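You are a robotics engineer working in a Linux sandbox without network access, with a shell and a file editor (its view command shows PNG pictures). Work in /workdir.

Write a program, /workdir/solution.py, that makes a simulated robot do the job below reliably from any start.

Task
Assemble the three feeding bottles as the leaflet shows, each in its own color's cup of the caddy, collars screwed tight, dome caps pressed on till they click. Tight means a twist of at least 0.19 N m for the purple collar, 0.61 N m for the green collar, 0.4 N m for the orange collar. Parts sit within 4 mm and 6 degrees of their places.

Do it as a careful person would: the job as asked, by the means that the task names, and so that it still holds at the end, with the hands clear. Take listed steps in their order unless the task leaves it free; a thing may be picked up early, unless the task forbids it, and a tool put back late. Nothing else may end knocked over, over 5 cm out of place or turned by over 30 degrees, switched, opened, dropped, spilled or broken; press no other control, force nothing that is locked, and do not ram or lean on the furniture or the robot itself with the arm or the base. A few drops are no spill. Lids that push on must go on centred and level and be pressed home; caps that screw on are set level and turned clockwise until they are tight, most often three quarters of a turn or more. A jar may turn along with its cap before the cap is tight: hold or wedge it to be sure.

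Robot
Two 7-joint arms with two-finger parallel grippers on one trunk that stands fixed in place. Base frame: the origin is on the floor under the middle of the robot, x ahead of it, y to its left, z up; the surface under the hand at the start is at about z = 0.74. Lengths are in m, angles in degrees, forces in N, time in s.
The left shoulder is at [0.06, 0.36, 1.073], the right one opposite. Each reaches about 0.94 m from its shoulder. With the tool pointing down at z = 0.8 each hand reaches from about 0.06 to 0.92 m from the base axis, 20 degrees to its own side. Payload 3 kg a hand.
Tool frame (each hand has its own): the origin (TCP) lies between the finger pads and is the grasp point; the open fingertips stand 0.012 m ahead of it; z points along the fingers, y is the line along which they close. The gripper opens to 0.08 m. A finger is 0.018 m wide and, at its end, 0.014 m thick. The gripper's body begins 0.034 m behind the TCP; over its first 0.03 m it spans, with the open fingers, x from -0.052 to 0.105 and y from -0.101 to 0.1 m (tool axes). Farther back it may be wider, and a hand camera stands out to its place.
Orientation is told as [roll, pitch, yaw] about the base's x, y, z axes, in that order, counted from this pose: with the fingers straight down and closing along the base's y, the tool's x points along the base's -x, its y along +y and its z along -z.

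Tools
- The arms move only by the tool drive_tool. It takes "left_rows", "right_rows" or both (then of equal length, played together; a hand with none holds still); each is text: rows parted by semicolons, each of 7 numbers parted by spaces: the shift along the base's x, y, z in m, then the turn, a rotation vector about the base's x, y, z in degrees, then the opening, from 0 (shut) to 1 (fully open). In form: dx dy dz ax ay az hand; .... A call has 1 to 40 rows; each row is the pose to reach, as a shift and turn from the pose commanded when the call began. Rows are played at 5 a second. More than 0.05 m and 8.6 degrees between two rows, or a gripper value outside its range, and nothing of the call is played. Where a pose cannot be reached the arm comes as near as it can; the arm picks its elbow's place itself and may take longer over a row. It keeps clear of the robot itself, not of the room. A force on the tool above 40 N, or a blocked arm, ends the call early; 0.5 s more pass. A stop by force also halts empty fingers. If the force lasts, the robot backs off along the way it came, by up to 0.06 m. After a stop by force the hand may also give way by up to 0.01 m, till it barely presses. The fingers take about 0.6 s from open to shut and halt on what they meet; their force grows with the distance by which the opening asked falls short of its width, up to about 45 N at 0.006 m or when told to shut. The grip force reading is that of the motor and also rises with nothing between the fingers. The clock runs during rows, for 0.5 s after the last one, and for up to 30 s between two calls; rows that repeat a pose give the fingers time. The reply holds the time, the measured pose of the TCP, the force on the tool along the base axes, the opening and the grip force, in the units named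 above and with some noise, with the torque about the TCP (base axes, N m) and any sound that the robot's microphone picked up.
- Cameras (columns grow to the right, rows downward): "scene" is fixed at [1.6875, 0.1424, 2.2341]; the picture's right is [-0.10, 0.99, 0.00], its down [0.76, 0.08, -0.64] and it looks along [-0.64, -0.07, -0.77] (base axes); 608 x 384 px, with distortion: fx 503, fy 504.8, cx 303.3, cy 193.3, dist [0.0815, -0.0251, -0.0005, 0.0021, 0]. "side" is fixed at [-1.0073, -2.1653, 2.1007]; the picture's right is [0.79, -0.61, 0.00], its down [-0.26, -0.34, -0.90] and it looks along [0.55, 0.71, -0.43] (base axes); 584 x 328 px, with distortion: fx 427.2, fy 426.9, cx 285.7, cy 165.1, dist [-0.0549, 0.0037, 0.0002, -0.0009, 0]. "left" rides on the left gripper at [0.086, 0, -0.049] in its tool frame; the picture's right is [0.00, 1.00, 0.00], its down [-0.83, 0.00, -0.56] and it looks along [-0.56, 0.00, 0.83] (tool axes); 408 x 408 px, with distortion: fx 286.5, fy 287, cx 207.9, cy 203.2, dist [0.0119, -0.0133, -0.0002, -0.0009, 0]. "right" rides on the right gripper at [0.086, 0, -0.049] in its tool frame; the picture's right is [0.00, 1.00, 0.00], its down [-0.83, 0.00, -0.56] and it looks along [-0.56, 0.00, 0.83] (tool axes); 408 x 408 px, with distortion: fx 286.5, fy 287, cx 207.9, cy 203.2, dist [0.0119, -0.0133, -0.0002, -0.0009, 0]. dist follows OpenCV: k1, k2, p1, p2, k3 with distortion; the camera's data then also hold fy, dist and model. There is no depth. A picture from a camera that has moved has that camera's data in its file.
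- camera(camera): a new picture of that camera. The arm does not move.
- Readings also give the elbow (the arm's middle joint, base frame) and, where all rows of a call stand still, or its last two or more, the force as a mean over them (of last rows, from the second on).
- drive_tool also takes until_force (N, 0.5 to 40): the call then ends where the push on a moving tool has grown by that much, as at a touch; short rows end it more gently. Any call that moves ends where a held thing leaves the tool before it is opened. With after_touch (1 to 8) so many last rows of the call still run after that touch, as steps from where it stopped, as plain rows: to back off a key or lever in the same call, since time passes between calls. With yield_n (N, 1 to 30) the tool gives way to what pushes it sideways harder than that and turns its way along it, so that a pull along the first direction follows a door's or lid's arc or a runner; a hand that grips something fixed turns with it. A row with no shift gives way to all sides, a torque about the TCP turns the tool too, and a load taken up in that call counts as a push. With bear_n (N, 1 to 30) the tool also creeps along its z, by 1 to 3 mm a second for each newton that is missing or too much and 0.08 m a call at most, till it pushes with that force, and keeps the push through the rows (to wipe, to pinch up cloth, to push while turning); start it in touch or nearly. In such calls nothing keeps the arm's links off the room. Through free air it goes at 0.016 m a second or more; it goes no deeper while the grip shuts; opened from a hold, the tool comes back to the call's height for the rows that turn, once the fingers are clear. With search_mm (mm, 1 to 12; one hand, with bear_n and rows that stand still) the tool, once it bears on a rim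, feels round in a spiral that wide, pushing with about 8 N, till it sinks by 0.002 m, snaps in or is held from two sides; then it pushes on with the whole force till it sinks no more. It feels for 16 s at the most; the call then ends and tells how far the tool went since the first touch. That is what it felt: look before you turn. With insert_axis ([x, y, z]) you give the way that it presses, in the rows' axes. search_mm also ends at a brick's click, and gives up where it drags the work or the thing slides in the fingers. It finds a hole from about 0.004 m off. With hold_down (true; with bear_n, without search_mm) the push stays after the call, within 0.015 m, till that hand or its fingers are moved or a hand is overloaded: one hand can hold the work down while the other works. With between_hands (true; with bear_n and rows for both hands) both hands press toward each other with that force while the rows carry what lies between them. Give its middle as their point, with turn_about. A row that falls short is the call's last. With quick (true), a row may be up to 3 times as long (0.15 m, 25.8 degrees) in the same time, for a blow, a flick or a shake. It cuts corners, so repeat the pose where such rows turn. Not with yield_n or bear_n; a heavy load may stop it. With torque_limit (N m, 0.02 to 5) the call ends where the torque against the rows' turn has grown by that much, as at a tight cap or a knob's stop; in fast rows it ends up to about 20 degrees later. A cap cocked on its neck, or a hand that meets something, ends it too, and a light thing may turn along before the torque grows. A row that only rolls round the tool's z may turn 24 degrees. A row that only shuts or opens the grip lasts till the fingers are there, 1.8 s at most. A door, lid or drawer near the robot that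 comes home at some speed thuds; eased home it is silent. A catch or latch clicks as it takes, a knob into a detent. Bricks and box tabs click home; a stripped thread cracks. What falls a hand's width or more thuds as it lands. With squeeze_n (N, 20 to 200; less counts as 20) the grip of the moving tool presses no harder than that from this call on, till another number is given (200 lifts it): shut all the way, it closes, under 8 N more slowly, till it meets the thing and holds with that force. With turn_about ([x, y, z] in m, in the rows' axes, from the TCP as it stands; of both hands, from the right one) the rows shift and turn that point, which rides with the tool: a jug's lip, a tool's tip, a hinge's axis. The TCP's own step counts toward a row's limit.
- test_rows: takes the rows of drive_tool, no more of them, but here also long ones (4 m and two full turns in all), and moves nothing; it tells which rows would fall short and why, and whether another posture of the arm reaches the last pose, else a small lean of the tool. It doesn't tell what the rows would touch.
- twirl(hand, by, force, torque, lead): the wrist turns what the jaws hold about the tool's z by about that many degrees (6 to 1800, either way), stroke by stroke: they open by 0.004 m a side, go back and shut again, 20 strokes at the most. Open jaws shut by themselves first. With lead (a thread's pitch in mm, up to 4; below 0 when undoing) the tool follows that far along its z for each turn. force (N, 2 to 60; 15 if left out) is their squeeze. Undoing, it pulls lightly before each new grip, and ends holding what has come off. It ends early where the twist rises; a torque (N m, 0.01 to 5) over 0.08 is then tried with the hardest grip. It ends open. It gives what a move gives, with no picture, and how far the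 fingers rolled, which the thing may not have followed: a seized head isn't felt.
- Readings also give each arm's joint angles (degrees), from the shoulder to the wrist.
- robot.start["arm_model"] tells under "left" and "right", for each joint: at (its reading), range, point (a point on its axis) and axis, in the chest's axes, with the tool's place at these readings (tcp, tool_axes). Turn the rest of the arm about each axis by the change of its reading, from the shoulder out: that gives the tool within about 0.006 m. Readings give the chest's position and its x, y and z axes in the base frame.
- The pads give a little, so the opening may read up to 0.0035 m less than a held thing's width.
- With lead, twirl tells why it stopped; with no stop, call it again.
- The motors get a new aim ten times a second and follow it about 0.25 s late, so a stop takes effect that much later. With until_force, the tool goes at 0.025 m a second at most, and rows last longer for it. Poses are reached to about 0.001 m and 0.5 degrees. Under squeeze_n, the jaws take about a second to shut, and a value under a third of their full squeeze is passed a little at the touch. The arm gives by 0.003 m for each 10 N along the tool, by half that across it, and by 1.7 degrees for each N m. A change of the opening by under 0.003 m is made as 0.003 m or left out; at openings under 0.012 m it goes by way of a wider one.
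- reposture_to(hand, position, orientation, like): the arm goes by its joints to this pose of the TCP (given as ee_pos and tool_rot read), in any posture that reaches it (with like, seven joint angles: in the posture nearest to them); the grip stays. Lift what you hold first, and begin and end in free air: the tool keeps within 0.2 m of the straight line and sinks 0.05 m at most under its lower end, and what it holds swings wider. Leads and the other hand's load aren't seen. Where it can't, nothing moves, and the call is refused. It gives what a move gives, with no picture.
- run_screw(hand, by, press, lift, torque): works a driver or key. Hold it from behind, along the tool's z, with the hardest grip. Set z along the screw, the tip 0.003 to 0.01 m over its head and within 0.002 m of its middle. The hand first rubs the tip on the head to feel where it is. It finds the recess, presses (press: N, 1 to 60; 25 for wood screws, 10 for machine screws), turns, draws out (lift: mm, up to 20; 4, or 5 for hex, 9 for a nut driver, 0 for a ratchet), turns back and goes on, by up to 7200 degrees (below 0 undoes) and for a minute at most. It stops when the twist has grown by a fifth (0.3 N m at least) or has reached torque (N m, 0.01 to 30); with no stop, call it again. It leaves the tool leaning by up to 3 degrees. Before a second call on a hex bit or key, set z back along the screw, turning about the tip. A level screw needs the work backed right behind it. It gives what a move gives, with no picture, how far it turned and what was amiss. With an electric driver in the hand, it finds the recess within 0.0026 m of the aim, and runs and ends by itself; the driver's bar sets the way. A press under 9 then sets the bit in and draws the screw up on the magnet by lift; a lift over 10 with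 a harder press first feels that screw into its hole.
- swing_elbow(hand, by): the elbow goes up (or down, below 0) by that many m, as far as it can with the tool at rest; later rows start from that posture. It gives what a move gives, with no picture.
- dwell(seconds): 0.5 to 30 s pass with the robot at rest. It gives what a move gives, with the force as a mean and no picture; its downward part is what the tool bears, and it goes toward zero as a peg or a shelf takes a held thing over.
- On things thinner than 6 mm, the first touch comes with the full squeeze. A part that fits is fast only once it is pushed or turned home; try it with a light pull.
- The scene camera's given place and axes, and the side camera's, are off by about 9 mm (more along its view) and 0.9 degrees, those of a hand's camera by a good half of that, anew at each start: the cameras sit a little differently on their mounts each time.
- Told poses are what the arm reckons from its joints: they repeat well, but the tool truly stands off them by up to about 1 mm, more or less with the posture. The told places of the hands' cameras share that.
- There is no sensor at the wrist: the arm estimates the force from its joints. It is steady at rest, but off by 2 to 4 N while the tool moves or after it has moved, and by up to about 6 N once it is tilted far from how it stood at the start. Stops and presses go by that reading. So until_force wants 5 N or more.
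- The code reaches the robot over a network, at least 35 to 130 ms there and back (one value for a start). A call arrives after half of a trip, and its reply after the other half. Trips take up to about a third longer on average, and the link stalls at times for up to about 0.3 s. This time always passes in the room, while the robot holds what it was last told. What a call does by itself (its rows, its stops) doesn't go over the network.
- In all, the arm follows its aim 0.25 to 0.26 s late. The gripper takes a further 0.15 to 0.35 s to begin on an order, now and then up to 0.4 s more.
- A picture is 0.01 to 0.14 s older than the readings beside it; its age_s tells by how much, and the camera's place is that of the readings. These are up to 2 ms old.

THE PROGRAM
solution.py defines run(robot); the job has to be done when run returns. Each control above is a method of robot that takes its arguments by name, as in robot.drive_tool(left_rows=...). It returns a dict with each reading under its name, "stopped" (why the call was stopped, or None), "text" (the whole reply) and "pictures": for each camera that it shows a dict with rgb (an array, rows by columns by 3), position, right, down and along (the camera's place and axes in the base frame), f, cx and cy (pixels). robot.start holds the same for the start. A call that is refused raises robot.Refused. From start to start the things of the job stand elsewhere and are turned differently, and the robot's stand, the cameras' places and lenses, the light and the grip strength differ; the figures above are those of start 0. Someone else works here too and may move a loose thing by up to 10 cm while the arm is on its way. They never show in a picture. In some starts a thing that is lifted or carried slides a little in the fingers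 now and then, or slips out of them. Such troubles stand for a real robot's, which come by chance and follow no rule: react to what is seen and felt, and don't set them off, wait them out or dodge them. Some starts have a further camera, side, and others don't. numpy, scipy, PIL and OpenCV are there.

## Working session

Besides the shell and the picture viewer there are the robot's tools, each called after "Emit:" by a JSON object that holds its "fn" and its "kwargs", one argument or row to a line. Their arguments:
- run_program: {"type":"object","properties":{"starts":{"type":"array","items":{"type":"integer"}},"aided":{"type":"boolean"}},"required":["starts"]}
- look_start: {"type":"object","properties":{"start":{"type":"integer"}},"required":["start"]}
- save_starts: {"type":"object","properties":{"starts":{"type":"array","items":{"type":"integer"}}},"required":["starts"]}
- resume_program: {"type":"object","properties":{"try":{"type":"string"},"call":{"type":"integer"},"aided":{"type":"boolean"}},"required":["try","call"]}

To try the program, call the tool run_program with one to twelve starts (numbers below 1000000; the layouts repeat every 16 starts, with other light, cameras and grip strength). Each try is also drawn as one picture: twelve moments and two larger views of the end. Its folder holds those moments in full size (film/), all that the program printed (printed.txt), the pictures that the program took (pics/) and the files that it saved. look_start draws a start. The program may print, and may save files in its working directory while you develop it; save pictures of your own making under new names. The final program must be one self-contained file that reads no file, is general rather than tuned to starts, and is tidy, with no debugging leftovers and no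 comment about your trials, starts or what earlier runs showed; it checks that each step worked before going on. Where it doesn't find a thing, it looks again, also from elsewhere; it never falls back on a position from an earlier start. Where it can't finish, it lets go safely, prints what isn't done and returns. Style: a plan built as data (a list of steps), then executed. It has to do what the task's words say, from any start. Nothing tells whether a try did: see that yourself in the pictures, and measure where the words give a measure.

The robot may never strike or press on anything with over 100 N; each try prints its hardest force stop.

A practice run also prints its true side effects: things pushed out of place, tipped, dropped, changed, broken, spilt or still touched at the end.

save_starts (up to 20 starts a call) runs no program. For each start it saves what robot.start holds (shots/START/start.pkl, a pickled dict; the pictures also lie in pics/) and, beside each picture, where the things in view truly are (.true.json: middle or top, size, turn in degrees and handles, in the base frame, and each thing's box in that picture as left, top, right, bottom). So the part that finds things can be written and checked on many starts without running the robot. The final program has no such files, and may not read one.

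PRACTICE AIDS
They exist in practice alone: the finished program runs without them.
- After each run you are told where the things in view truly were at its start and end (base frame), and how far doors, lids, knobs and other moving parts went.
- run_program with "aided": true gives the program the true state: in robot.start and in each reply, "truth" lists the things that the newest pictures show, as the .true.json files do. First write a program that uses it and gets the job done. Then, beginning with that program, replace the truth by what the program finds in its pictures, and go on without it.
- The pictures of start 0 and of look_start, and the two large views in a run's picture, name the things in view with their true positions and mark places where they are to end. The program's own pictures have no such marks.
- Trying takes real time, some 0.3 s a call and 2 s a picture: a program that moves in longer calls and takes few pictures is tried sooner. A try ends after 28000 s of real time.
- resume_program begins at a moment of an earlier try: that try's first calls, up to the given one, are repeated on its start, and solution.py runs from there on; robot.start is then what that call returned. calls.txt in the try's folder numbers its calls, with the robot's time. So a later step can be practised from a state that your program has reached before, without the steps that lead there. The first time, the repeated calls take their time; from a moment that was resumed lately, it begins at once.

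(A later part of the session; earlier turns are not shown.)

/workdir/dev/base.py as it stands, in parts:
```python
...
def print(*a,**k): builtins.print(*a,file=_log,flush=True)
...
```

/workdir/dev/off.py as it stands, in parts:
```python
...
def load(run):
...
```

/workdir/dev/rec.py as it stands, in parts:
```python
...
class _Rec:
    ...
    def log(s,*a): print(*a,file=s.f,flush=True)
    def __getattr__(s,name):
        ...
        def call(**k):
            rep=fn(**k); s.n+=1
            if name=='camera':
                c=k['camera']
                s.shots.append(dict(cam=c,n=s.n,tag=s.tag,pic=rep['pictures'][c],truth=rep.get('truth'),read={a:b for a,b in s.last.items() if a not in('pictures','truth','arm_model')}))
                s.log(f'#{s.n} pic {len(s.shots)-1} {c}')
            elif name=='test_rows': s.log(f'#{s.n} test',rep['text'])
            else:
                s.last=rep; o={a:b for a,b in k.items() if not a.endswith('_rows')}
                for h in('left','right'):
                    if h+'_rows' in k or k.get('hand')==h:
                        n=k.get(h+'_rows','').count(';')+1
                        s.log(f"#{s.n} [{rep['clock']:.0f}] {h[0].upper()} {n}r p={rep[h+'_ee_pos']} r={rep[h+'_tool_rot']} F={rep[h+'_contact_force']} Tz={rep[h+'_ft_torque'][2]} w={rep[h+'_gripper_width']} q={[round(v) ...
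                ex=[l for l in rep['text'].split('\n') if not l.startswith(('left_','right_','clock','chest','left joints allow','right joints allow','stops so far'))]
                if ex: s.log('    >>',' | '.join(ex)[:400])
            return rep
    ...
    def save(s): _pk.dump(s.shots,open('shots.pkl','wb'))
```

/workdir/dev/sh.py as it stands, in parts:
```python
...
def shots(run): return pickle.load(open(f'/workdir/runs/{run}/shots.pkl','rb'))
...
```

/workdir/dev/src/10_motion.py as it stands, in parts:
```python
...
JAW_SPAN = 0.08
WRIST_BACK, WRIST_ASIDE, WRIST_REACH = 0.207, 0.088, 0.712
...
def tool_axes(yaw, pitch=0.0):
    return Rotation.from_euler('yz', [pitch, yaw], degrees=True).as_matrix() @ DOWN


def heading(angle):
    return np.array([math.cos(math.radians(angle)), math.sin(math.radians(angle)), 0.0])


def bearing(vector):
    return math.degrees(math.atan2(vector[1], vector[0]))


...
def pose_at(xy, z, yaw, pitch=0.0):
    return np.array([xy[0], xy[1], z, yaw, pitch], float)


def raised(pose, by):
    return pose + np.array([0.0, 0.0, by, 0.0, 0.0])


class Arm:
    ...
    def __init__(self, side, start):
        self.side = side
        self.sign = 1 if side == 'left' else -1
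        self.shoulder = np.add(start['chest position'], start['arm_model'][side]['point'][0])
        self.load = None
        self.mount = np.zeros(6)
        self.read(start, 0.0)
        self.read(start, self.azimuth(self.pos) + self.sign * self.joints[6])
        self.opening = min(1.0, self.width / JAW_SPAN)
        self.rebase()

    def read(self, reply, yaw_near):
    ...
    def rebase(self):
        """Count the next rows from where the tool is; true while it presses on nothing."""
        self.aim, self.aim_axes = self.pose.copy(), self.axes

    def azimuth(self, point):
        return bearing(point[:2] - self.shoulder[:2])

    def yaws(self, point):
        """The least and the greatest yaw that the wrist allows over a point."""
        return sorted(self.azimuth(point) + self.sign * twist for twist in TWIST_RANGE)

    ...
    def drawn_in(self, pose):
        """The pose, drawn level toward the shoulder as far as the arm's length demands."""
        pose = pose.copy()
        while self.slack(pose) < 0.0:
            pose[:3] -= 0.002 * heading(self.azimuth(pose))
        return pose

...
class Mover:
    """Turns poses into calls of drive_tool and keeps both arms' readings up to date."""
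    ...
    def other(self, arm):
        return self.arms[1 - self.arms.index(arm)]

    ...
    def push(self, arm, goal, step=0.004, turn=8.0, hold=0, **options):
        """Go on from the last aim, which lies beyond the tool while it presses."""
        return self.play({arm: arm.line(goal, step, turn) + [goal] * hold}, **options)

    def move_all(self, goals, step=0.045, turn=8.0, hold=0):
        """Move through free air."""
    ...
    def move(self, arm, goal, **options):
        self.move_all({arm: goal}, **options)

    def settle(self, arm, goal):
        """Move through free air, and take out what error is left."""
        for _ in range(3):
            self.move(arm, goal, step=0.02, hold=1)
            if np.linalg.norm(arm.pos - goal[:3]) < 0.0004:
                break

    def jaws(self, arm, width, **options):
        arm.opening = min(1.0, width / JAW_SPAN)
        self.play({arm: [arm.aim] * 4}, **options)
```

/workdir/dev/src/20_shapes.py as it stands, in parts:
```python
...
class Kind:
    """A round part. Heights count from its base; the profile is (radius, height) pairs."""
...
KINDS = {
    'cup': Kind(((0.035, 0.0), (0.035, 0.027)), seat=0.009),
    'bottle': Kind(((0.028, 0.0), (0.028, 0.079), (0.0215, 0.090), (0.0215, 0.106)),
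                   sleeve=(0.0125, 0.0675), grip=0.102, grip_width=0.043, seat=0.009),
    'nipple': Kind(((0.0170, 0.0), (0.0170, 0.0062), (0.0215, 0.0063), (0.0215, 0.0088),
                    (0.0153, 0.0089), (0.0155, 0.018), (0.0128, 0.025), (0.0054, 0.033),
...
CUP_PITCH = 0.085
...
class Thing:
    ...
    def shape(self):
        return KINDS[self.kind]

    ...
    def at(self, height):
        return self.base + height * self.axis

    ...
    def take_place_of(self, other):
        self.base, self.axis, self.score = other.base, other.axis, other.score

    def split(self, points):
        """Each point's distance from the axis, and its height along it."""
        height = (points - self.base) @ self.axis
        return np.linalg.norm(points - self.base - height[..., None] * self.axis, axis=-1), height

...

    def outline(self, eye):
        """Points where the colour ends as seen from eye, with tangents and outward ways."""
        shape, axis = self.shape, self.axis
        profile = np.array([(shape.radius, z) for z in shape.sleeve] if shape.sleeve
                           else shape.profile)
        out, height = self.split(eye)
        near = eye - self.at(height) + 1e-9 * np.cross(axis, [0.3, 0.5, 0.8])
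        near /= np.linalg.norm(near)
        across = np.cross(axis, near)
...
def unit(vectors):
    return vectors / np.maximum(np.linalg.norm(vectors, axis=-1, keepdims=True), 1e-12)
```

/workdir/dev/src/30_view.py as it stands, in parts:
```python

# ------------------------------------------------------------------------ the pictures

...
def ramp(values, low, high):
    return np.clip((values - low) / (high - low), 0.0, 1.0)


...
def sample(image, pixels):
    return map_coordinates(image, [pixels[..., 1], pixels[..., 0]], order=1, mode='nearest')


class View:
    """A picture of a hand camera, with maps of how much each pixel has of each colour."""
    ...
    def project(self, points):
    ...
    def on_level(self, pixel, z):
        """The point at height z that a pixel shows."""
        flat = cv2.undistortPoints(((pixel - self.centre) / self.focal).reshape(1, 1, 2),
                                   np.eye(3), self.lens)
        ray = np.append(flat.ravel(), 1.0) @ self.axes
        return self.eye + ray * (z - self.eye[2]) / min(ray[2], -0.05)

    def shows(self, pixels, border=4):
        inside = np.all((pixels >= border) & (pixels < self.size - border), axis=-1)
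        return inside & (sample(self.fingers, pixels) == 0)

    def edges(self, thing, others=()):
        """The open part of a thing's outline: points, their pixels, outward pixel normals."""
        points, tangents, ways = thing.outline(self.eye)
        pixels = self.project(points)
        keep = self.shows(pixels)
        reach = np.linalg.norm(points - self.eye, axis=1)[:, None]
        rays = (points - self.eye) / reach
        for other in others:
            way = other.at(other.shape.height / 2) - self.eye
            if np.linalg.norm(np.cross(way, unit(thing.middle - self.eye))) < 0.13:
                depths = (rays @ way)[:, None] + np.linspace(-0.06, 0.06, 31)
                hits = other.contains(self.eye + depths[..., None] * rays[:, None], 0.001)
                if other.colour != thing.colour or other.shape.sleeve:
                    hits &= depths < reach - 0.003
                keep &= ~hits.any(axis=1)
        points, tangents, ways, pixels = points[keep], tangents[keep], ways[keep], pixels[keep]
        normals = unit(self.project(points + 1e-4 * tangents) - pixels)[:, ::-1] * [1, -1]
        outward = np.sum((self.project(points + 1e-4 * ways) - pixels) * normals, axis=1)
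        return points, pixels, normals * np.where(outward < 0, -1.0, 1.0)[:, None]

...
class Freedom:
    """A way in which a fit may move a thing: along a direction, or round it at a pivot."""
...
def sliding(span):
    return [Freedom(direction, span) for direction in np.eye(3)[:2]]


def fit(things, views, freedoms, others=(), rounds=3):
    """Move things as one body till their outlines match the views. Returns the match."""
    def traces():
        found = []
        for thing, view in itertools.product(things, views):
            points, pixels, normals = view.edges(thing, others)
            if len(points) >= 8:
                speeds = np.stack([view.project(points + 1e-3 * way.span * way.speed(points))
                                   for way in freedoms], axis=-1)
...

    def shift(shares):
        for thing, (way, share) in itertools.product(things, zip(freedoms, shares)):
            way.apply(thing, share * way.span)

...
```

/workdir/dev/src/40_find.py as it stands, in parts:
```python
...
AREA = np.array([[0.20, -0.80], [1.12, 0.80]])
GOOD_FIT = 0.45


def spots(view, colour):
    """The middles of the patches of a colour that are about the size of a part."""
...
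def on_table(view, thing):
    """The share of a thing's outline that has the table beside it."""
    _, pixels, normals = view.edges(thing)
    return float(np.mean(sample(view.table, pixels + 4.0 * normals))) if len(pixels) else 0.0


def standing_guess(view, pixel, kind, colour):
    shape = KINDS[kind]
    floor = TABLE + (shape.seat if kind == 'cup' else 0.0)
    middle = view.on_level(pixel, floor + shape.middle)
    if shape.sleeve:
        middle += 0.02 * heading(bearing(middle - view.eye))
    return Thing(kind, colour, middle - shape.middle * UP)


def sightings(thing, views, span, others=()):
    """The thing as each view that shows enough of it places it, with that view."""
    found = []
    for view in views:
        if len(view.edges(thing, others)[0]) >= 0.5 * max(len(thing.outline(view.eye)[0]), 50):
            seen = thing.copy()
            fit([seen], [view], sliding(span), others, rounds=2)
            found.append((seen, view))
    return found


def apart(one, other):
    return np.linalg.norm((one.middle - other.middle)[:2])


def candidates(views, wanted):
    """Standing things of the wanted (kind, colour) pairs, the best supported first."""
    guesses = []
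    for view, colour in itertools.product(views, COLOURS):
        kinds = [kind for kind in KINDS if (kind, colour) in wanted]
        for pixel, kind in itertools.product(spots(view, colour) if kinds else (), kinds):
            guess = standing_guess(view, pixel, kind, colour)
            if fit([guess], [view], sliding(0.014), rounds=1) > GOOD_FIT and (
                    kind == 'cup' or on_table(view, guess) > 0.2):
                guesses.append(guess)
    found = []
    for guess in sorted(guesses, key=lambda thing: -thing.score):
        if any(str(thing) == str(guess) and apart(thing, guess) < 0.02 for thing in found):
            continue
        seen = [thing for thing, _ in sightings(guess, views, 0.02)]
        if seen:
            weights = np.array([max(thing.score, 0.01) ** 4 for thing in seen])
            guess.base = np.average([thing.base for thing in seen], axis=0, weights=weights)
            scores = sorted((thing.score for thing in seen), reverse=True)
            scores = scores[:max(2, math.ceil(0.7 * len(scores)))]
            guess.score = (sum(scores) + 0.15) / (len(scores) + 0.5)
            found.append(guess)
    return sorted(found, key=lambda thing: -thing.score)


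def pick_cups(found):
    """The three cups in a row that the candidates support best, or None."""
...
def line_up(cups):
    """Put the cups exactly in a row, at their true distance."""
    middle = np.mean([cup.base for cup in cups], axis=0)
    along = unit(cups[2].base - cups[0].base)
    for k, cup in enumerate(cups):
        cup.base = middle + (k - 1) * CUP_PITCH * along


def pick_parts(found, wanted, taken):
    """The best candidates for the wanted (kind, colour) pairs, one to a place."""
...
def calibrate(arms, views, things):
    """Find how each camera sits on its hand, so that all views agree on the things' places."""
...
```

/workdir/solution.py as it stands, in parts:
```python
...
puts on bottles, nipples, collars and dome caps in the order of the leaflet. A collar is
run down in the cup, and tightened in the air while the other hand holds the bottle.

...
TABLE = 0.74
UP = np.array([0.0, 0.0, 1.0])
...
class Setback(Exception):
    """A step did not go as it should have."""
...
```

```bash
cd /workdir/dev; python - <<'E'
s=open('src/40_find.py').read()
s=s.replace('''def standing_guess(''','''def right_shade(view, thing):
    """Near 1 if a collar looks deep in colour, or a dome or nipple pale; else less."""
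    _, pixels, _ = view.edges(thing)
    inner = (pixels + view.project(thing.middle)) / 2
    inner = inner[sample(view.tint[thing.colour], inner) > 0.4]
    if thing.kind in ('cup', 'bottle') or len(inner) == 0:
        return 1.0
    excess = np.median(sample(view.saturation, inner)) - PALE_BELOW[thing.colour]
    return float(1.0 - 0.4 * ramp(-excess if thing.kind == 'collar' else excess, -0.02, 0.06))


def standing_guess(''')
s=s.replace("GOOD_FIT = 0.45\n","GOOD_FIT = 0.45\nPALE_BELOW = {'purple': 0.46, 'green': 0.46, 'orange': 0.65}\n")
s=s.replace("""            fit([seen], [view], sliding(span), others, rounds=2)
""","""            fit([seen], [view], sliding(span), others, rounds=2)
            seen.score *= right_shade(view, seen)
""")
s=s.replace("""            if fit([guess], [view], sliding(0.014), rounds=1) > GOOD_FIT and (
                    kind == 'cup' or on_table(view, guess) > 0.2):
""","""            fit([guess], [view], sliding(0.014), rounds=1)
            guess.score *= right_shade(view, guess)
            if guess.score > GOOD_FIT and (kind == 'cup' or on_table(view, guess) > 0.2):
""")
open('src/40_find.py','w').write(s)
s=open('src/20_shapes.py').read()
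s=s.replace('''    def outline(self, eye):''','''    def distance(self, points):
        """How far each point is from the thing, taken as a pile of discs."""
        out, height = (value[..., None] for value in self.split(points))
        radii, heights = np.array(self.shape.profile).T
        beside = out - np.maximum(radii[:-1], radii[1:])
        beyond = np.maximum(heights[:-1] - height, height - heights[1:])
        outside = np.hypot(np.maximum(beside, 0.0), np.maximum(beyond, 0.0))
        return np.min(outside + np.minimum(np.maximum(beside, beyond), 0.0), axis=-1)

    def outline(self, eye):''')
s=s.replace("'cup': Kind(((0.035, 0.0), (0.035, 0.027)), seat=0.009),","'cup': Kind(((0.035, 0.0), (0.035, 0.027)), grip=0.020, grip_width=0.069, seat=0.009),")
open('src/20_shapes.py','w').write(s)
E
cat > src/50_space.py <<'E'

# --------------------------------------------------------------------- room to move in

CAMERA = np.array([0.086, 0.0, -0.049])
CELL = 0.01
PLATE = np.array([0.13, 0.043])
LEAFLET_SLOPE, LEAFLET_HEIGHT = 2.0, 0.28


def slab(xs, ys, zs):
    """Points all over a level rectangle at the first z, and round its edge at the others."""
    x, y = np.meshgrid(*(np.linspace(*ends, math.ceil(np.ptp(ends) / 0.012) + 1)
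                         for ends in (xs, ys)))
    edge = np.isin(x, xs) | np.isin(y, ys)
    return np.vstack([np.stack([x, y, np.full_like(x, z)], axis=-1)[edge | (z == zs[0])]
                      for z in zs])


PALM = np.vstack([slab((-0.032, 0.032), (-0.102, 0.102), (-0.034, -0.06, -0.09)),
                  slab((-0.053, -0.032), (-0.022, 0.022), (-0.034, -0.06, -0.09)),
                  slab((0.032, 0.106), (-0.024, 0.024), (-0.034, -0.055, -0.08))])
FINGER = np.array([(x, y, z) for x in (-0.01, 0.0, 0.01)
                   for z, inner, outer in ((0.012, 0.0, 0.015), (0.003, 0.0, 0.015),
                                           (-0.006, 0.0, 0.016), (-0.02, 0.008, 0.024),
                                           (-0.034, 0.012, 0.029))
                   for y in (inner, (inner + outer) / 2, outer)])


def arm_balls(arm, pose, width):
    """Middles and radii of balls that cover the hand, the wrist and the forearm."""
    finger = FINGER + [0.0, width / 2, 0.0]
    hand = np.vstack([finger, finger * [1, -1, 1], PALM])
    column = np.outer([0.13, 0.17, WRIST_BACK], [0.0, 0.0, -1.0])
    wrist = arm.wrist(pose)
    forearm = wrist + np.outer(np.arange(0.0, 0.3, 0.04), unit(arm.shoulder - wrist))
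    middles = np.vstack([pose[:3] + np.vstack([hand, column]) @ tool_axes(*pose[3:]).T, forearm])
    return middles, np.where(np.arange(len(middles)) < len(hand), 0.0, 0.056)


def plate_distance(cups, points):
    along = unit(cups[2].base - cups[0].base)
    local = np.abs((points - cups[1].base) @ np.array([along, np.cross(UP, along)]).T) - PLATE
    gaps = np.concatenate([local, points[..., 2:] - cups[1].base[2]], axis=-1)
    return np.linalg.norm(np.maximum(gaps, 0.0), axis=-1) + np.minimum(gaps.max(axis=-1), 0.0)


class Ground:
    """Where the table is, and where the leaflet's stand begins, as the views show it."""

    def __init__(self, views, cups, things):
        self.xs, self.ys = (np.arange(low, high, CELL) for low, high in AREA.T)
        self.cells = np.stack(np.meshgrid(self.xs, self.ys, [TABLE], indexing='ij'), -1)[:, :, 0]
        self.top = plate_distance(cups, self.cells) < 0.012
        for view in views:
            pixels = view.project(self.cells)
            self.top |= view.shows(pixels) & (sample(view.table, pixels) > 0.5)
        for thing in things:
            self.top |= thing.distance(self.cells) < 0.012
        covered = sum(np.pad(self.top, ((0, 14), (0, 0)))[k:k + len(self.xs)] for k in range(14)) == 0
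        covered[self.xs < 0.6], covered[-1] = False, True
        foot = self.xs[covered.argmax(axis=0)] - CELL / 2
        self.foot = np.min([np.roll(foot, k) for k in (-1, 0, 1)], axis=0)

    def distance(self, points):
        """How far each point is from the table and the leaflet."""
        height = points[..., 2] - TABLE
        ahead = np.interp(points[..., 1], self.ys, self.foot) - points[..., 0]
        leaflet = np.maximum(0.9 * (ahead + height / LEAFLET_SLOPE), height - LEAFLET_HEIGHT)
        return np.minimum(leaflet, height + 0.008)

    def inland(self):
        """Points of the table that lie well away from its edges and from the leaflet."""
        inside = cv2.erode(self.top.astype(np.uint8), np.ones((13, 13), np.uint8), borderValue=0)
        return self.cells[::2, ::2][inside[::2, ::2] > 0]

E
cat > src/60_job.py <<'E'

# ----------------------------------------------------------------------------- the job

TIGHT = {'purple': 0.19, 'green': 0.61, 'orange': 0.40}
TIGHT_MARGIN = 0.35
THREAD_PITCH = 0.0035
THREAD_RISE = 0.0055          # how much higher a collar lies before it is screwed down
COLLAR_GRIP_Z = TABLE + 0.1255
GENTLE, FIRM = 20, 200
SURVEY = ((0.40, 0.33, 1.14, 0.0), (0.62, 0.30, 1.12, -90.0), (0.62, 0.18, 1.12, 80.0))
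SECOND_SURVEY = ((0.58, 0.22, 1.10, 0.0), (0.76, 0.36, 1.08, -130.0), (0.45, 0.42, 1.12, -60.0))
PARK = (0.35, 0.50, 1.10, 0.0)
STATION = (0.52, 0.05, 1.10, 0.0)


def mirrored(arm, place):
    """A place given for the left arm, as a pose of this arm."""
    x, y, z, yaw = place
    return pose_at((x, arm.sign * y), z, arm.sign * yaw)


class Job:
    """What is known of the things on the table, and the steps that assemble them."""

    def __init__(self, robot):
        self.robot = robot
        self.mover = Mover(robot)
        self.arms = self.mover.arms
        self.cups, self.loose, self.ground = None, [], None
        self.stacks = {colour: {} for colour in COLOURS}
        self.progress = set()

    # ---- what is where

    def cup(self, colour):
        return self.cups[COLOURS.index(colour)]

    def on_caddy(self):
        return self.cups + [thing for stack in self.stacks.values() for thing in stack.values()]

    def things(self, but=()):
        return [thing for thing in self.on_caddy() + self.loose if thing not in but]

    def unplaced(self):
        return [(kind, 'orange' if kind == 'nipple' else colour)
                for kind in PARTS for colour in COLOURS if kind not in self.stacks[colour]]

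    def gap(self, points, but=(), things=None):
        """How far each point is from everything but the named things."""
        middle, span = points.mean(axis=0), np.linalg.norm(np.ptp(points, axis=0))
        near = [thing for thing in (self.things(but) if things is None else things)
                if np.linalg.norm(thing.middle - middle) < span + 0.1]
        return np.min([self.ground.distance(points), plate_distance(self.cups, points) + 0.002,
                       *(thing.distance(points) for thing in near)], axis=0)

    def clearance(self, arm, pose, width, but=(), things=None):
        middles, radii = arm_balls(arm, pose, width)
        return float(np.min(self.gap(middles, but, things) - radii))

    def allowed(self, arm, pose):
        """Within the arm's reach, and well away from the other arm at rest."""
        rest = mirrored(self.mover.other(arm), PARK)
        return arm.slack(pose) >= 0.0 and np.linalg.norm((pose - rest)[:2]) > 0.30

    # ---- looking

    def look(self, arm):
        self.carry(arm)
        return View(self.robot.camera(camera=arm.side)['pictures'][arm.side], arm)

    def look_round(self, places):
        views = []
        for place in places:
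            self.mover.move_all({arm: mirrored(arm, place) for arm in self.arms}, hold=1)
            views += [self.look(arm) for arm in self.arms]
        return views

    def survey(self):
        """Find the caddy and every part that is not yet on it."""
        for arm in self.arms:
            self.rise(arm, 1.08)
        first, views, wanted = self.cups is None, [], self.unplaced()
        for places in (SURVEY, SECOND_SURVEY):
            views += self.look_round(places)
            found = candidates(views, set(wanted) | {('cup', c) for c in COLOURS if first})
            cups = pick_cups(found) if first else self.find_caddy(views)
            parts = pick_parts(found, wanted, cups or [])
            if cups and len(parts) == len(wanted):
                break
        if not cups:
            raise Setback('the caddy is not to be seen')
        if first:
            calibrate(self.arms, views, cups + parts)
            line_up(cups)
            self.ground = Ground(views, cups, parts)
        self.cups, self.loose = cups, parts
        self.mover.move_all({arm: mirrored(arm, PARK) for arm in self.arms})

    def caddy_freedoms(self, span, turn, colour='green'):
        return sliding(span) + [Freedom(UP, turn, self.cup(colour).base)]

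    def fit_caddy(self, views, span, turn, colour='green', others=()):
        """Copies of what stands on the caddy, moved as one to where the views show them."""
        copies = [thing.copy() for thing in self.on_caddy()]
        shown = [thing for thing in copies if thing.kind in ('cup', 'bottle')]
        fit(shown, views, self.caddy_freedoms(span, turn, colour), [*copies, *others],
            riders=copies)
        return copies

    def find_caddy(self, views):
        """The cups, after looking for the caddy near where it was; None if it isn't seen."""
        best = self.fit_caddy(views, 0.006, 3.0, others=self.loose)
        if best[0].score < GOOD_FIT:
            homes = [thing.copy() for thing in self.on_caddy()]
            for view, cup in itertools.product(views, homes[:3]):
                level = TABLE + (0.045 if self.stacks[cup.colour] else 0.025)
                for pixel in spots(view, cup.colour):
                    way = (view.on_level(pixel, level) - cup.base) * [1, 1, 0]
                    if np.linalg.norm(way) < 0.15:
                        for thing, home in zip(self.on_caddy(), homes):
                            thing.base = home.base + way
                        trial = self.fit_caddy(views, 0.025, 25.0, cup.colour)
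                        best = max(best, trial, key=lambda copies: copies[0].score)
            if best[0].score < GOOD_FIT:
                best = homes
                best[0].score = 0.0
        for thing, copy in zip(self.on_caddy(), best):
            thing.take_place_of(copy)
        return self.cups if best[0].score >= GOOD_FIT else None

    def sight(self, view, thing, span):
        """Update a thing's place from a view; False if it isn't there."""
        seen = thing.copy()
        if fit([seen], [view], sliding(span), self.things([thing])) < GOOD_FIT:
            return False
        thing.take_place_of(seen)
        return True

    # ---- moving

    def carry(self, arm):
        """Bring the place of what the arm holds up to date."""
        for thing, base, axis in arm.load:
            thing.base, thing.axis = arm.pos + arm.axes @ base, arm.axes @ axis

    def hold(self, arm, things):
        arm.load = [(thing, (thing.base - arm.pos) @ arm.axes, thing.axis @ arm.axes)
                    for thing in things]

    def held(self, arm):
        self.carry(arm)
        return [thing for thing, _, _ in arm.load]

    def cruise(self, arm):
        """The lowest height at which the hand and its load pass over everything."""
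        held = self.held(arm)
        hang = max([0.02] + [arm.pos[2] - thing.base[2] for thing in held])
        tops = [thing.at(thing.shape.height)[2] for thing in self.things(held)]
        return max(tops + [TABLE + 0.106]) + hang + 0.022

    def rise(self, arm, z):
        """Go straight up, and toward the shoulder only where the arm's length demands it."""
        goal = pose_at(arm.pos, z, *arm.pose[3:])
        if goal[2] > arm.pos[2] + 0.002:
            upright = arm.pose.copy()
            while upright[2] < z and arm.slack(raised(upright, 0.005)) > -0.003:
                upright[2] += 0.005
            if arm.pos[2] + 0.004 < upright[2] < z:
                self.mover.move(arm, upright)
            self.mover.move(arm, arm.drawn_in(goal) if upright[2] < z else goal)

    def park(self, arm):
        rest = mirrored(arm, PARK)
        if np.linalg.norm(arm.pos - rest[:3]) > 0.01:
            self.rise(arm, self.cruise(arm) + 0.03)
            self.mover.move(arm, rest)

    def travel(self, arm, goal):
        """Park the other arm, then go up, across and down to the goal."""
        self.park(self.mover.other(arm))
        height = self.cruise(arm)
        self.rise(arm, height)
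        above = arm.drawn_in(pose_at(goal, max(height, goal[2]), *goal[3:]))
        self.mover.move(arm, above, hold=1)
        if np.linalg.norm((above - goal)[:3]) > 0.001:
            self.mover.move(arm, goal, hold=1)

    def lower(self, arm, goal, force=6.0):
        """Go down to the goal, or till the hand feels something. True if it did."""
        arm.rebase()
        stop = self.mover.push(arm, goal, until_force=force)
        if stop and 'as much as was asked' not in stop:
            raise Setback(stop)
        return bool(stop)

    # ---- choosing how to take hold

    def grip_pose(self, thing, yaw, pitch):
        pose = pose_at(thing.at(thing.shape.grip), thing.at(thing.shape.grip)[2], yaw, pitch)
        return raised(pose, 0.005 * abs(math.sin(math.radians(pitch))))

    def opening(self, thing):
        return min(JAW_SPAN, thing.shape.grip_width + 0.02)

    def best_yaw(self, arm, pose_for, width, target, but, things=None):
        """The cost and pose of the best yaw, or None: roomy, with a clear view, and near."""
        options = []
        for yaw in np.arange(*arm.yaws(target.base), 10.0):
            pose = pose_for(yaw)
            if not self.allowed(arm, pose):
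                continue
            room = self.clearance(arm, pose, width, but, things)
            if room < 0.003:
                continue
            eye = pose[:3] + 0.04 * UP + tool_axes(*pose[3:]) @ CAMERA
            line = eye + np.outer(np.linspace(0.0, 0.75, 10), target.middle - eye)
            view = np.min(self.gap(line, but, things))
            cost = (3.0 * max(0.0, 1 - room / 0.015) + max(0.0, 1 - view / 0.025)
                    + abs(yaw - arm.azimuth(pose)) / 200.0)
            options.append((cost, pose))
        return min(options, key=lambda option: option[0], default=None)

    def grasp(self, arm, thing, pitches=(0.0,), things=None):
        """The cost and pose of this arm's best grasp of an upright thing, or None."""
        options = []
        for pitch in pitches:
            option = self.best_yaw(arm, lambda yaw: self.grip_pose(thing, yaw, pitch),
                                   self.opening(thing), thing, [thing], things)
            if option:
                options.append((option[0] + abs(pitch) / 12.0, option[1]))
        return min(options, key=lambda option: option[0], default=None)

    def any_grasp(self, thing):
        """The arm and the pose for taking a thing, with the tool leaning if need be."""
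        for pitches in ((0.0,), (-12.0, 12.0, -22.0, 22.0), (-30.0, 30.0, -38.0, 38.0)):
            options = [(*option, arm) for arm in self.arms
                       if (option := self.grasp(arm, thing, pitches))]
            if options:
                _, pose, arm = min(options, key=lambda option: option[0] - option[2].slack(option[1]))
                return arm, pose
        return None, None

    def serving(self, point):
        """The arms that can work upright over a cup at this point, the nearer first."""
        poses = [pose_at(point, TABLE + z, 0.0) for z in (0.105, 0.185)]
        arms = [arm for arm in self.arms if all(self.allowed(arm, pose) for pose in poses)]
        return sorted(arms, key=lambda arm: -arm.slack(poses[0]))

    # ---- taking and putting down

    def take(self, arm, thing, pose, squeeze=GENTLE):
        """Go to a thing, look at it from high and from low, and shut the fingers on it."""
        arm.opening = self.opening(thing) / JAW_SPAN
        self.travel(arm, arm.drawn_in(pose_at(pose, self.cruise(arm), *pose[3:])))
        over = thing.shape.height - thing.shape.grip + 0.03
        planned = thing.base
        for span in (0.012, 0.004):
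            if not self.sight(self.look(arm), thing, span) or np.linalg.norm(thing.base - planned) > 0.008:
                raise Setback(f'the {thing} is not where it was')
            pose = self.grip_pose(thing, *pose[3:])
            self.mover.settle(arm, raised(pose, over))
        if self.lower(arm, pose) and arm.pos[2] > pose[2] + 0.003:
            raise Setback(f'the fingers met something on their way to the {thing}')
        self.shut(arm, thing, squeeze)
        self.hold(arm, [thing])

    def shut(self, arm, thing, squeeze):
        self.mover.jaws(arm, 0.0, squeeze_n=squeeze)
        if abs(arm.width - thing.shape.grip_width) > 0.0045:
            raise Setback(f'the fingers do not hold the {thing}')

    def let_go(self, arm):
        held = self.held(arm)
        self.mover.jaws(arm, arm.width + 0.016)
        arm.load = []
        return held

    def see_held(self, arm, view):
        """Measure how the load sits in the fingers."""
        held = self.held(arm)
        for span, turn in ((0.009, 12.0), (0.003, 3.0)):
            freedoms = [Freedom(way, reach) for way, reach in zip(arm.axes.T, (span, 0.003, span))]
            score = fit(held, [view], freedoms + [Freedom(arm.axes[:, 1], turn, arm.pos)], held)
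        if score < 0.3:
            raise Setback(f'the {held[0]} is not to be seen in the fingers')
        self.hold(arm, held)

    def upright_pose(self, arm, base, yaw):
        """The pose at which the load stands upright with its base at this point."""
        _, offset, axis = arm.load[0]
        pitch = math.degrees(math.atan2(axis[0], -axis[2]))
        pitch = 0.0 if abs(pitch) < 2.0 else pitch
        return np.array([*(base - tool_axes(yaw, pitch) @ offset), yaw, pitch])

    def free_spot(self, thing, arm, takers, things=None):
        """The pose at which the arm best sets its load down for one of the takers."""
        others = self.things([thing]) if things is None else things
        points = self.ground.inland()
        room = np.min([plate_distance(self.cups, points) - 0.04]
                      + [np.linalg.norm((points - other.middle)[:, :2], axis=1)
                         - (0.08 if other.kind == 'bottle' else 0.03) for other in others], axis=0)
        costs = np.linalg.norm(points - thing.base, axis=1) + 8.0 * np.maximum(0.075 - room, 0.0)
        for point in points[np.argsort(costs)]:
            there = Thing(thing.kind, thing.colour, point)
            if any(taker.slack(pose_at(point, TABLE, 0.0)) > 0.02
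                   and self.grasp(taker, there, things=others) for taker in takers):
                option = self.best_yaw(arm, lambda yaw: self.upright_pose(arm, point, yaw),
                                       self.opening(thing), there, [thing], others)
                if option:
                    return option[1]
        raise Setback(f'there is no free place for the {thing}')

    def set_down(self, arm, takers):
        """Stand the load on a free part of the table."""
        thing = self.held(arm)[0]
        self.rise(arm, self.cruise(arm))
        self.see_held(arm, self.look(arm))
        pose = self.free_spot(thing, arm, takers)
        self.travel(arm, raised(pose, 0.014))
        self.lower(arm, raised(pose, -0.008))
        self.let_go(arm)
        thing.base, thing.axis = np.array([*thing.base[:2], TABLE]), UP
        self.rise(arm, self.cruise(arm))

    def fetch(self, kind, colour):
        """Take a part with an arm that can work over its cup, by way of the table if need be."""
        takers = self.serving(self.cup(colour).base)
        parts = [thing for thing in self.loose
                 if thing.kind == kind and (kind == 'nipple' or thing.colour == colour)]
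        if not takers or not parts:
            raise Setback(f'the {colour} cup is out of reach' if parts else f'no {kind} is in sight')
        for _ in range(3):
            options = [(option[0] + 3.0 * apart(thing, self.cup(colour)) - arm.slack(option[1]),
                        option[1], arm, thing)
                       for arm, thing in itertools.product(takers, parts)
                       if (option := self.grasp(arm, thing))]
            if options:
                _, pose, arm, thing = min(options, key=lambda option: option[0])
                self.take(arm, thing, pose)
                return arm, thing
            for thing in parts:
                arm, pose = self.any_grasp(thing)
                if arm:
                    self.take(arm, thing, pose)
                    self.set_down(arm, takers)
                    break
        raise Setback(f'the {parts[0]} cannot be reached')

    # ---- putting a part on the caddy

    def aim_point(self, view, kind, colour, held):
        """Where the axis of the cup, or of what stands in it, is seen."""
        if kind == 'bottle':
            copies = self.fit_caddy([view], 0.008, 4.0, colour, self.loose + held)
            if copies[0].score < 0.35:
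                raise Setback('the caddy is not where it was')
            for thing, copy in zip(self.on_caddy(), copies):
                thing.take_place_of(copy)
            return self.cup(colour).base
        below = {'nipple': ['bottle'], 'collar': ['bottle', 'nipple'], 'dome': ['collar']}[kind]
        marks = [self.stacks[colour][name] for name in below]
        if not all([self.sight(view, mark, 0.006) for mark in marks]):
            raise Setback(f'the {colour} bottle is not as it was left')
        return np.mean([mark.base for mark in marks], axis=0)

    def put_on(self, arm, kind, colour):
        """Line the load up over its place and lower it till it touches."""
        held, cup = self.held(arm), self.cup(colour)
        pile = [cup, *(thing for thing in self.stacks[colour].values() if thing not in held)]
        top = max(thing.at(thing.shape.height)[2] for thing in pile)
        rest = TABLE + KINDS[kind].seat + {'collar': THREAD_RISE, 'dome': 0.007}.get(kind, 0.0)
        first_touch = {'bottle': top, 'nipple': top, 'collar': rest + 0.009}.get(kind, rest)

        def pose_for(point, z, yaw):
            return self.upright_pose(arm, np.array([*point[:2], z]), yaw)

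        option = self.best_yaw(arm, lambda yaw: pose_for(cup.base, rest, yaw),
                               arm.width + 0.016, pile[-1], pile + held)
        if option is None:
            raise Setback(f'there is no room for the hand over the {colour} cup')
        yaw = option[1][3]
        hover = top + {'bottle': 0.03, 'nipple': 0.025}.get(kind, 0.01)
        self.travel(arm, arm.drawn_in(pose_for(pile[-1].base, hover, yaw)))
        for _ in range(3):
            view = self.look(arm)
            self.see_held(arm, view)
            point = self.aim_point(view, kind, colour, held)
            self.mover.move(arm, pose_for(point, top + 0.006, yaw), step=0.02)
            self.mover.settle(arm, pose_for(point, first_touch + 0.006, yaw))
            self.lower(arm, pose_for(point, rest - 0.01, yaw))
            if self.held(arm)[0].base[2] < rest + (0.009 if kind == 'collar' else 0.003):
                return
            self.mover.move(arm, arm.drawn_in(pose_for(point, hover, yaw)), step=0.02, hold=1)
        raise Setback(f'the {held[0]} does not go into its place')

    def check_seat(self, arm, thing, colour, above=0.0):
        """Look at a part from over its cup; it has to be level, centred and low enough."""
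        cup = self.cup(colour)
        self.rise(arm, thing.at(thing.shape.height)[2] + (0.06 if thing.kind == 'bottle' else 0.035))
        view, others = self.look(arm), self.things([thing])
        seat = TABLE + thing.shape.seat + above
        thing.base, thing.axis = np.array([*thing.base[:2], seat]), UP
        level = thing.copy()
        fit([level], [view], sliding(0.005), others)
        free = level.copy()
        fit([free], [view], sliding(0.006) + [Freedom(UP, 0.009)], others)
        if level.score > 0.35 and abs(free.base[2] - seat) < 0.003 and apart(level, cup) < 0.007:
            thing.take_place_of(level)
            return True
        thing.take_place_of(free)
        return False

    def seat(self, kind, colour):
        arm, thing = self.fetch(kind, colour)
        self.put_on(arm, kind, colour)
        if kind == 'dome':
            self.press_home(arm)
        self.let_go(arm)
        if not self.check_seat(arm, thing, colour, THREAD_RISE if kind == 'collar' else 0.0):
            raise Setback(f'the {thing} does not sit right')
        self.loose.remove(thing)
        self.stacks[colour][kind] = thing

    def press_home(self, arm):
        """Press the dome straight down, harder and harder, till it clicks."""
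        self.mover.jaws(arm, 0.0, squeeze_n=FIRM)
        start, idle = arm.pos[2], arm.force[2]
        for depth in (0.008, *[0.003] * 10):
            stop = self.mover.push(arm, raised(arm.aim, -depth), hold=1)
            clicked = 'snap' in self.mover.heard or 'click' in self.mover.heard
            if clicked or stop or arm.force[2] - idle > 34.0 or arm.pos[2] < start - 0.014:
                break
        self.ease_off(arm)
        if not clicked and arm.pos[2] > start - 0.005:
            raise Setback('the dome does not click')

    def ease_off(self, arm):
        """Take the pressure off without lifting."""
        self.mover.push(arm, pose_at(arm.aim, arm.pos[2], *arm.aim[3:]), step=0.01, hold=1)

    # ---- screwing

    def nearest_arm(self, colour):
        cup = self.cup(colour)
        arms = self.serving(cup.base)
        if not arms:
            raise Setback(f'the {colour} cup is out of reach')
        return min(arms, key=lambda arm: np.linalg.norm((arm.pos - cup.base)[:2]))

    def grip_collar(self, arm, colour, yaw):
        """Look at the collar from where the hand is, turn to the yaw and take it firmly."""
        collar = self.stacks[colour]['collar']
        arm.opening = (collar.shape.grip_width + 0.015) / JAW_SPAN
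        above = pose_at(collar.base, TABLE + 0.178, arm.pose[3])
        if np.linalg.norm((arm.pos - above[:3])[:2]) > 0.01:
            self.travel(arm, pose_at(above, above[2], yaw))
        else:
            self.mover.move(arm, above, step=0.02)
            self.mover.move(arm, pose_at(above, above[2], yaw), turn=20.0, hold=1)
        if not self.sight(self.look(arm), collar, 0.006):
            raise Setback(f'the {collar} is not where it was')
        self.mover.move(arm, pose_at(collar.base, COLLAR_GRIP_Z + 0.02, yaw), step=0.02)
        self.mover.settle(arm, pose_at(collar.base, COLLAR_GRIP_Z + 0.001, yaw))
        self.shut(arm, collar, FIRM)

    def run_down(self, colour):
        """Screw the collar on, pressing so that the bottle stays put, till it sinks no more."""
        arm, collar = self.nearest_arm(colour), self.stacks[colour]['collar']
        low, high = arm.yaws(collar.base)
        low, high, sunk = low + 15.0, high - 15.0, 0.0
        lead = THREAD_PITCH * (high - low) / 360.0
        for _ in range(6):
            self.grip_collar(arm, colour, high)
            self.mover.push(arm, raised(arm.aim, -0.009), hold=2)
            before = arm.pos[2]
            stop = self.mover.push(arm, pose_at(arm.aim, arm.aim[2] - lead / 2, low), turn=15.0, hold=1)
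            sank = before - arm.pos[2]
            self.ease_off(arm)
            self.let_go(arm)
            if stop:
                raise Setback(stop)
            sunk += sank
            collar.base = collar.base - sank * UP
            if sank < 0.6 * lead:
                break
        if not self.check_seat(arm, collar, colour):
            raise Setback(f'the {collar} has not gone down its thread')
        self.progress.add(('run down', colour))

    def tighten(self, colour):
        """Lift the bottle by its collar, hold it with the other hand, twist, and put it back."""
        arm, stack = self.nearest_arm(colour), self.stacks[colour]
        holder, body = self.mover.other(arm), list(stack.values())
        yaw = self.best_yaw(arm, lambda yaw: pose_at(stack['collar'].base, COLLAR_GRIP_Z, yaw),
                            0.07, stack['collar'], body + [self.cup(colour)])
        if yaw is None:
            raise Setback(f'there is no room for the hand over the {colour} cup')
        self.grip_collar(arm, colour, yaw[1][3])
        for thing in body:
            thing.base = np.array([*stack['collar'].base[:2], thing.base[2]])
        self.hold(arm, body)
        self.mover.move(arm, raised(arm.pose, 0.04), step=0.01)
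        self.travel(arm, mirrored(arm, STATION))
        self.see_held(arm, self.look(arm))
        bottle, way = stack['bottle'], arm.sign * 75.0
        grip = np.array([*(bottle.at(0.04) - 0.003 * heading(way)), way, -90.0])
        back = np.array([*heading(way), 0.0, 0.0])
        path = [raised(grip - 0.15 * back, 0.05) + [0, 0, 0, 0, 45.0], grip - 0.10 * back]
        holder.opening = 1.0
        for pose in path:
            self.mover.move(holder, pose)
        self.mover.move(holder, grip, step=0.02, hold=1)
        self.mover.jaws(holder, 0.0, squeeze_n=FIRM)
        twist = self.twist(arm, holder, TIGHT[colour] + TIGHT_MARGIN)
        self.mover.jaws(holder, JAW_SPAN)
        for pose in [*path[::-1], mirrored(holder, PARK)]:
            self.mover.move(holder, pose)
        self.put_on(arm, 'bottle', colour)
        self.let_go(arm)
        for thing in body:
            thing.base, thing.axis = np.array([*thing.base[:2], TABLE + thing.shape.seat]), UP
        if not self.check_seat(arm, stack['collar'], colour):
            raise Setback(f'the {bottle} does not sit right')
        if twist < TIGHT[colour] + TIGHT_MARGIN:
            raise Setback(f'the {colour} collar is not tight')
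        self.progress.add(('tighten', colour))

    def twist(self, arm, holder, goal):
        """Turn the collar in small steps till both arms feel the twist. Returns the most felt."""
        def felt():
            return (arm.torque[2] - holder.torque[2]) / 2

        self.mover.push(arm, arm.aim, hold=3)
        idle, twist, most = felt(), 0.0, 0.0
        while most < goal and arm.aim[3] > arm.yaws(arm.pos)[0] + 10.0:
            turn = np.clip((goal + 0.1 - twist) / 0.25, 1.0, 4.0)
            if self.mover.push(arm, arm.aim - [0, 0, 0, turn, 0], hold=3):
                break
            twist = felt() - idle
            most = max(most, twist)
        self.mover.push(arm, arm.aim + [0, 0, 0, max(twist, 0.0) / 0.3, 0], hold=1)
        return most

    # ---- the caddy

    def bring_caddy(self):
        """Slide the caddy nearer, by as little as will do, if a cup is out of reach."""
        if all(self.serving(cup.base) for cup in self.cups):
            return
        middle, options = self.cups[1].base, []
        along = bearing(self.cups[2].base - self.cups[0].base)
        for far, way, turn in itertools.product(
                (0.02, 0.035, 0.045, 0.07, 0.10, 0.14), range(120, 241, 10), range(-20, 21, 5)):
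            row = [Thing('cup', cup.colour, middle + far * heading(way)
                         + (k - 1) * CUP_PITCH * heading(along + turn))
                   for k, cup in enumerate(self.cups)]
            slack = min(max(arm.slack(pose_at(cup.base, TABLE + 0.185, 0.0)) for arm in self.arms)
                        for cup in row)
            if slack > 0.004:
                room = min([1.0] + [plate_distance(row, thing.base) - thing.shape.radius
                                    for thing in self.loose])
                options.append((10.0 * (far > 0.05) + 20.0 * (room < 0.004) + far + abs(turn) / 500
                                - 6.0 * min(slack, 0.015) - min(room, 0.03), row, turn))
        if not options:
            raise Setback('the caddy cannot be brought within reach')
        _, row, turn = min(options, key=lambda option: option[0])
        for k in (1, 0, 2):
            arm, pose = self.any_grasp(self.cups[k])
            if arm and arm.yaws(pose)[0] - 5.0 < pose[3] + turn < arm.yaws(pose)[1] + 5.0:
                break
        else:
            raise Setback('the caddy cannot be reached')
        self.take(arm, self.cups[k], pose, FIRM)
        arm.load = []
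        shift = row[k].base - self.cups[k].base
        self.mover.move(arm, arm.pose + [*shift, turn, 0.0], step=0.005, turn=2.0)
        self.let_go(arm)
        self.cups = row
        self.rise(arm, TABLE + 0.2)
        if not self.find_caddy([self.look(arm)]):
            raise Setback('the caddy is not where it should be')

E
cat > src/70_plan.py <<'E'

# ---------------------------------------------------------------------------- the plan

def build_plan():
    """The steps in the order of the leaflet, each as a method of Job with its arguments."""
    plan = [('survey',), ('bring_caddy',)]
    plan += [('seat', kind, colour) for kind in ('bottle', 'nipple') for colour in COLOURS]
    for colour in COLOURS:
        plan += [('seat', 'collar', colour), ('run_down', colour), ('tighten', colour)]
    plan += [('seat', 'dome', colour) for colour in COLOURS]
    return plan


def run(robot):
    job = Job(robot)
    for name, *arguments in build_plan():
        getattr(job, name)(*arguments)
    for arm in job.arms:
        job.park(arm)
E
python - <<'E'
s=open('src/10_motion.py').read().replace("self.load = None","self.load = []"); open('src/10_motion.py','w').write(s)
s=open('src/30_view.py').read()
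s=s.replace("def fit(things, views, freedoms, others=(), rounds=3):","def fit(things, views, freedoms, others=(), rounds=3, riders=()):")
s=s.replace("""    def shift(shares):
        for thing, (way, share) in itertools.product(things, zip(freedoms, shares)):""","""    def shift(shares):
        for thing, (way, share) in itertools.product({*things, *riders}, zip(freedoms, shares)):""")
s=s.replace("""            if np.linalg.norm(np.cross(way, unit(thing.middle - self.eye))) < 0.13:""","""            if other is not thing and np.linalg.norm(np.cross(way, unit(thing.middle - self.eye))) < 0.13:""")
open('src/30_view.py','w').write(s)
E
cat > hook.py <<'E'

import traceback as _tb
_run=run
def _tp(rob,t):
    T=rob.shots[-1]['truth'] if rob.shots else None
    if not T: return ''
    key={'bottle':'feeding','cup':'caddy'}.get(t.kind,t.kind); c=t.at(t.shape.height/2)
    C=[x for x in T if key in x['name'] and (t.kind in('nipple','cup') or t.colour in x['name'])]
    if not C: return 'true:-'
    x=min(C,key=lambda x:np.linalg.norm(np.array(x['centre'])-c)); p=np.array(x['centre'],float)
    if t.kind=='cup': p=p+(COLOURS.index(t.colour)-1)*CUP_PITCH*heading(x['yaw']); p[2]=c[2]
    return f"err={np.round((c-p)*1000,1)} tilt={x['tilt']}"
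def run(robot):
    rob=_Rec(robot)
    def D(t): return f'{t} {np.round(t.base,4)} lean={t.lean:.1f} s={t.score:.2f} {_tp(rob,t)}'
    def wrap(name,after=None):
        fn=getattr(Job,name)
        def w(self,*a,**k):
            if after is None: rob.tag=name; rob.log('==',name,*[str(x) if not isinstance(x,Arm) else x.side for x in a if not isinstance(x,(np.ndarray,list))])
            try: r=fn(self,*a,**k)
            except Setback as e:
                if not getattr(e,'told',0): rob.log('!! setback in',name,e); e.told=1
                raise
            if after: rob.log('  --',name,after(self,r,*a))
            return r
        setattr(Job,name,w)
    if not getattr(Job,'wrapped',0):
        Job.wrapped=1
        for n in('seat','run_down','tighten','bring_caddy','set_down','take','put_on','press_home','recover','stand_up','make_room','inspect'):
            if hasattr(Job,n): wrap(n)
        wrap('survey',lambda j,r:'\n     '.join(['']+[D(t) for t in j.things()]+[str(np.round(a.mount,4)) for a in j.arms]+[str(np.round(j.ground.foot[10:-10:6],2).tolist())]))
        wrap('sight',lambda j,r,v,t,*a:f'{r} '+D(t))
        wrap('see_held',lambda j,r,a,v:D(a.load[0][0])+f' in tool {np.round(a.load[0][1]*1000,1)} {np.round(np.degrees(a.load[0][2][:2]),1)}')
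        wrap('aim_point',lambda j,r,v,k,c,h:f'{np.round(r,4)} '+(D(j.cup(c)) if k=='bottle' else ''))
        wrap('check_seat',lambda j,r,a,t,*x:f'{r} '+D(t))
        wrap('twist',lambda j,r,*a:f'{r:.2f}')
    try: _run(rob)
    except Exception: rob.log(_tb.format_exc()); print(_tb.format_exc()[-300:])
    finally: rob.save()
E
sed -i "s/'right joints allow','stops so far'/'right joints allow','stops so far','head pan'/; s/' | '.join(ex)\[:400\]/' | '.join(ex).replace('the force on the tool changed by as much as was asked; the commanded pose now lies on the row'+chr(39)+'s line, as far along as the tool got','touch')[:400]/" rec.py
cat > mk.sh <<'E'
#!/bin/sh
cd /workdir/dev
if [ "$1" = final ]; then cat src/*.py > ../solution.py; else cat src/*.py rec.py hook.py > ../solution.py; fi
python -c "import ast;ast.parse(open('/workdir/solution.py').read())" && wc -l ../solution.py
E
chmod +x mk.sh; ./mk.sh
```

```text
1426 ../solution.py
```

Emit:
{"fn": "run_program", "kwargs": {
  "starts": [1],
  "aided": true
}}

```text
start 1: the program ran to its end; ended at 63 s after 46 calls; force stops 0; side effects: fb purple bottle is still touched; picture: runs/017_start1/film.png
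truly, at the start (base frame, m): bottle caddy middle [0.713, 0.005, 0.758], turned -101.0 degrees; purple feeding bottle middle [0.601, 0.236, 0.793], turned -83.0 degrees; bottle nipple middle [0.44, -0.191, 0.762], turned -79.0 degrees; green feeding bottle middle [0.677, -0.269, 0.793], turned -176.0 degrees; bottle nipple middle [0.556, -0.012, 0.762], turned 144.0 degrees; orange feeding bottle middle [0.737, 0.198, 0.793], turned -93.0 degrees; bottle nipple middle [0.629, -0.177, 0.762], turned 44.0 degrees; purple collar middle [0.53, -0.211, 0.752], turned -79.0 degrees; purple dome cap middle [0.442, 0.124, 0.76], turned 144.0 degrees; green collar middle [0.498, 0.229, 0.752], turned -3.0 degrees; green dome cap middle [0.726, -0.179, 0.76], turned -27.0 degrees; orange collar middle [0.764, -0.329, 0.752], turned -59.0 degrees; orange dome cap middle [0.6, 0.088, 0.76], turned -15.0 degrees; leaflet middle [0.902, 0.075, 0.873], turned -88.0 degrees
truly, at the end (base frame, m): bottle caddy middle [0.713, 0.005, 0.758], turned -101.0 degrees; purple feeding bottle middle [0.73, 0.088, 0.856], turned -102.0 degrees; bottle nipple middle [0.44, -0.191, 0.762], turned -79.0 degrees; green feeding bottle middle [0.677, -0.269, 0.793], turned -176.0 degrees; bottle nipple middle [0.556, -0.012, 0.762], turned 144.0 degrees; orange feeding bottle middle [0.737, 0.198, 0.793], turned -93.0 degrees; bottle nipple middle [0.629, -0.177, 0.762], turned 44.0 degrees; purple collar middle [0.53, -0.211, 0.752], turned -79.0 degrees; purple dome cap middle [0.442, 0.124, 0.76], turned 144.0 degrees; green collar middle [0.498, 0.229, 0.752], turned -3.0 degrees; green dome cap middle [0.726, -0.179, 0.76], turned -27.0 degrees; orange collar middle [0.764, -0.329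, 0.752], turned -59.0 degrees; orange dome cap middle [0.6, 0.088, 0.76], turned -15.0 degrees; leaflet middle [0.902, 0.075, 0.873], turned -88.0 degrees
)
    ~~~~~~~~~~~^^^^^^^^^^^^^^^^^^^
  File "solution.py", line 1407, in w
    try: r=fn(self,*a,**k)
           ~~^^^^^^^^^^^^^
  File "solution.py", line 1153, in put_on
    raise Setback(f'the {held[0]} does not go into its place')
<run_path>.Setback: the purple bottle does not go into its place
```

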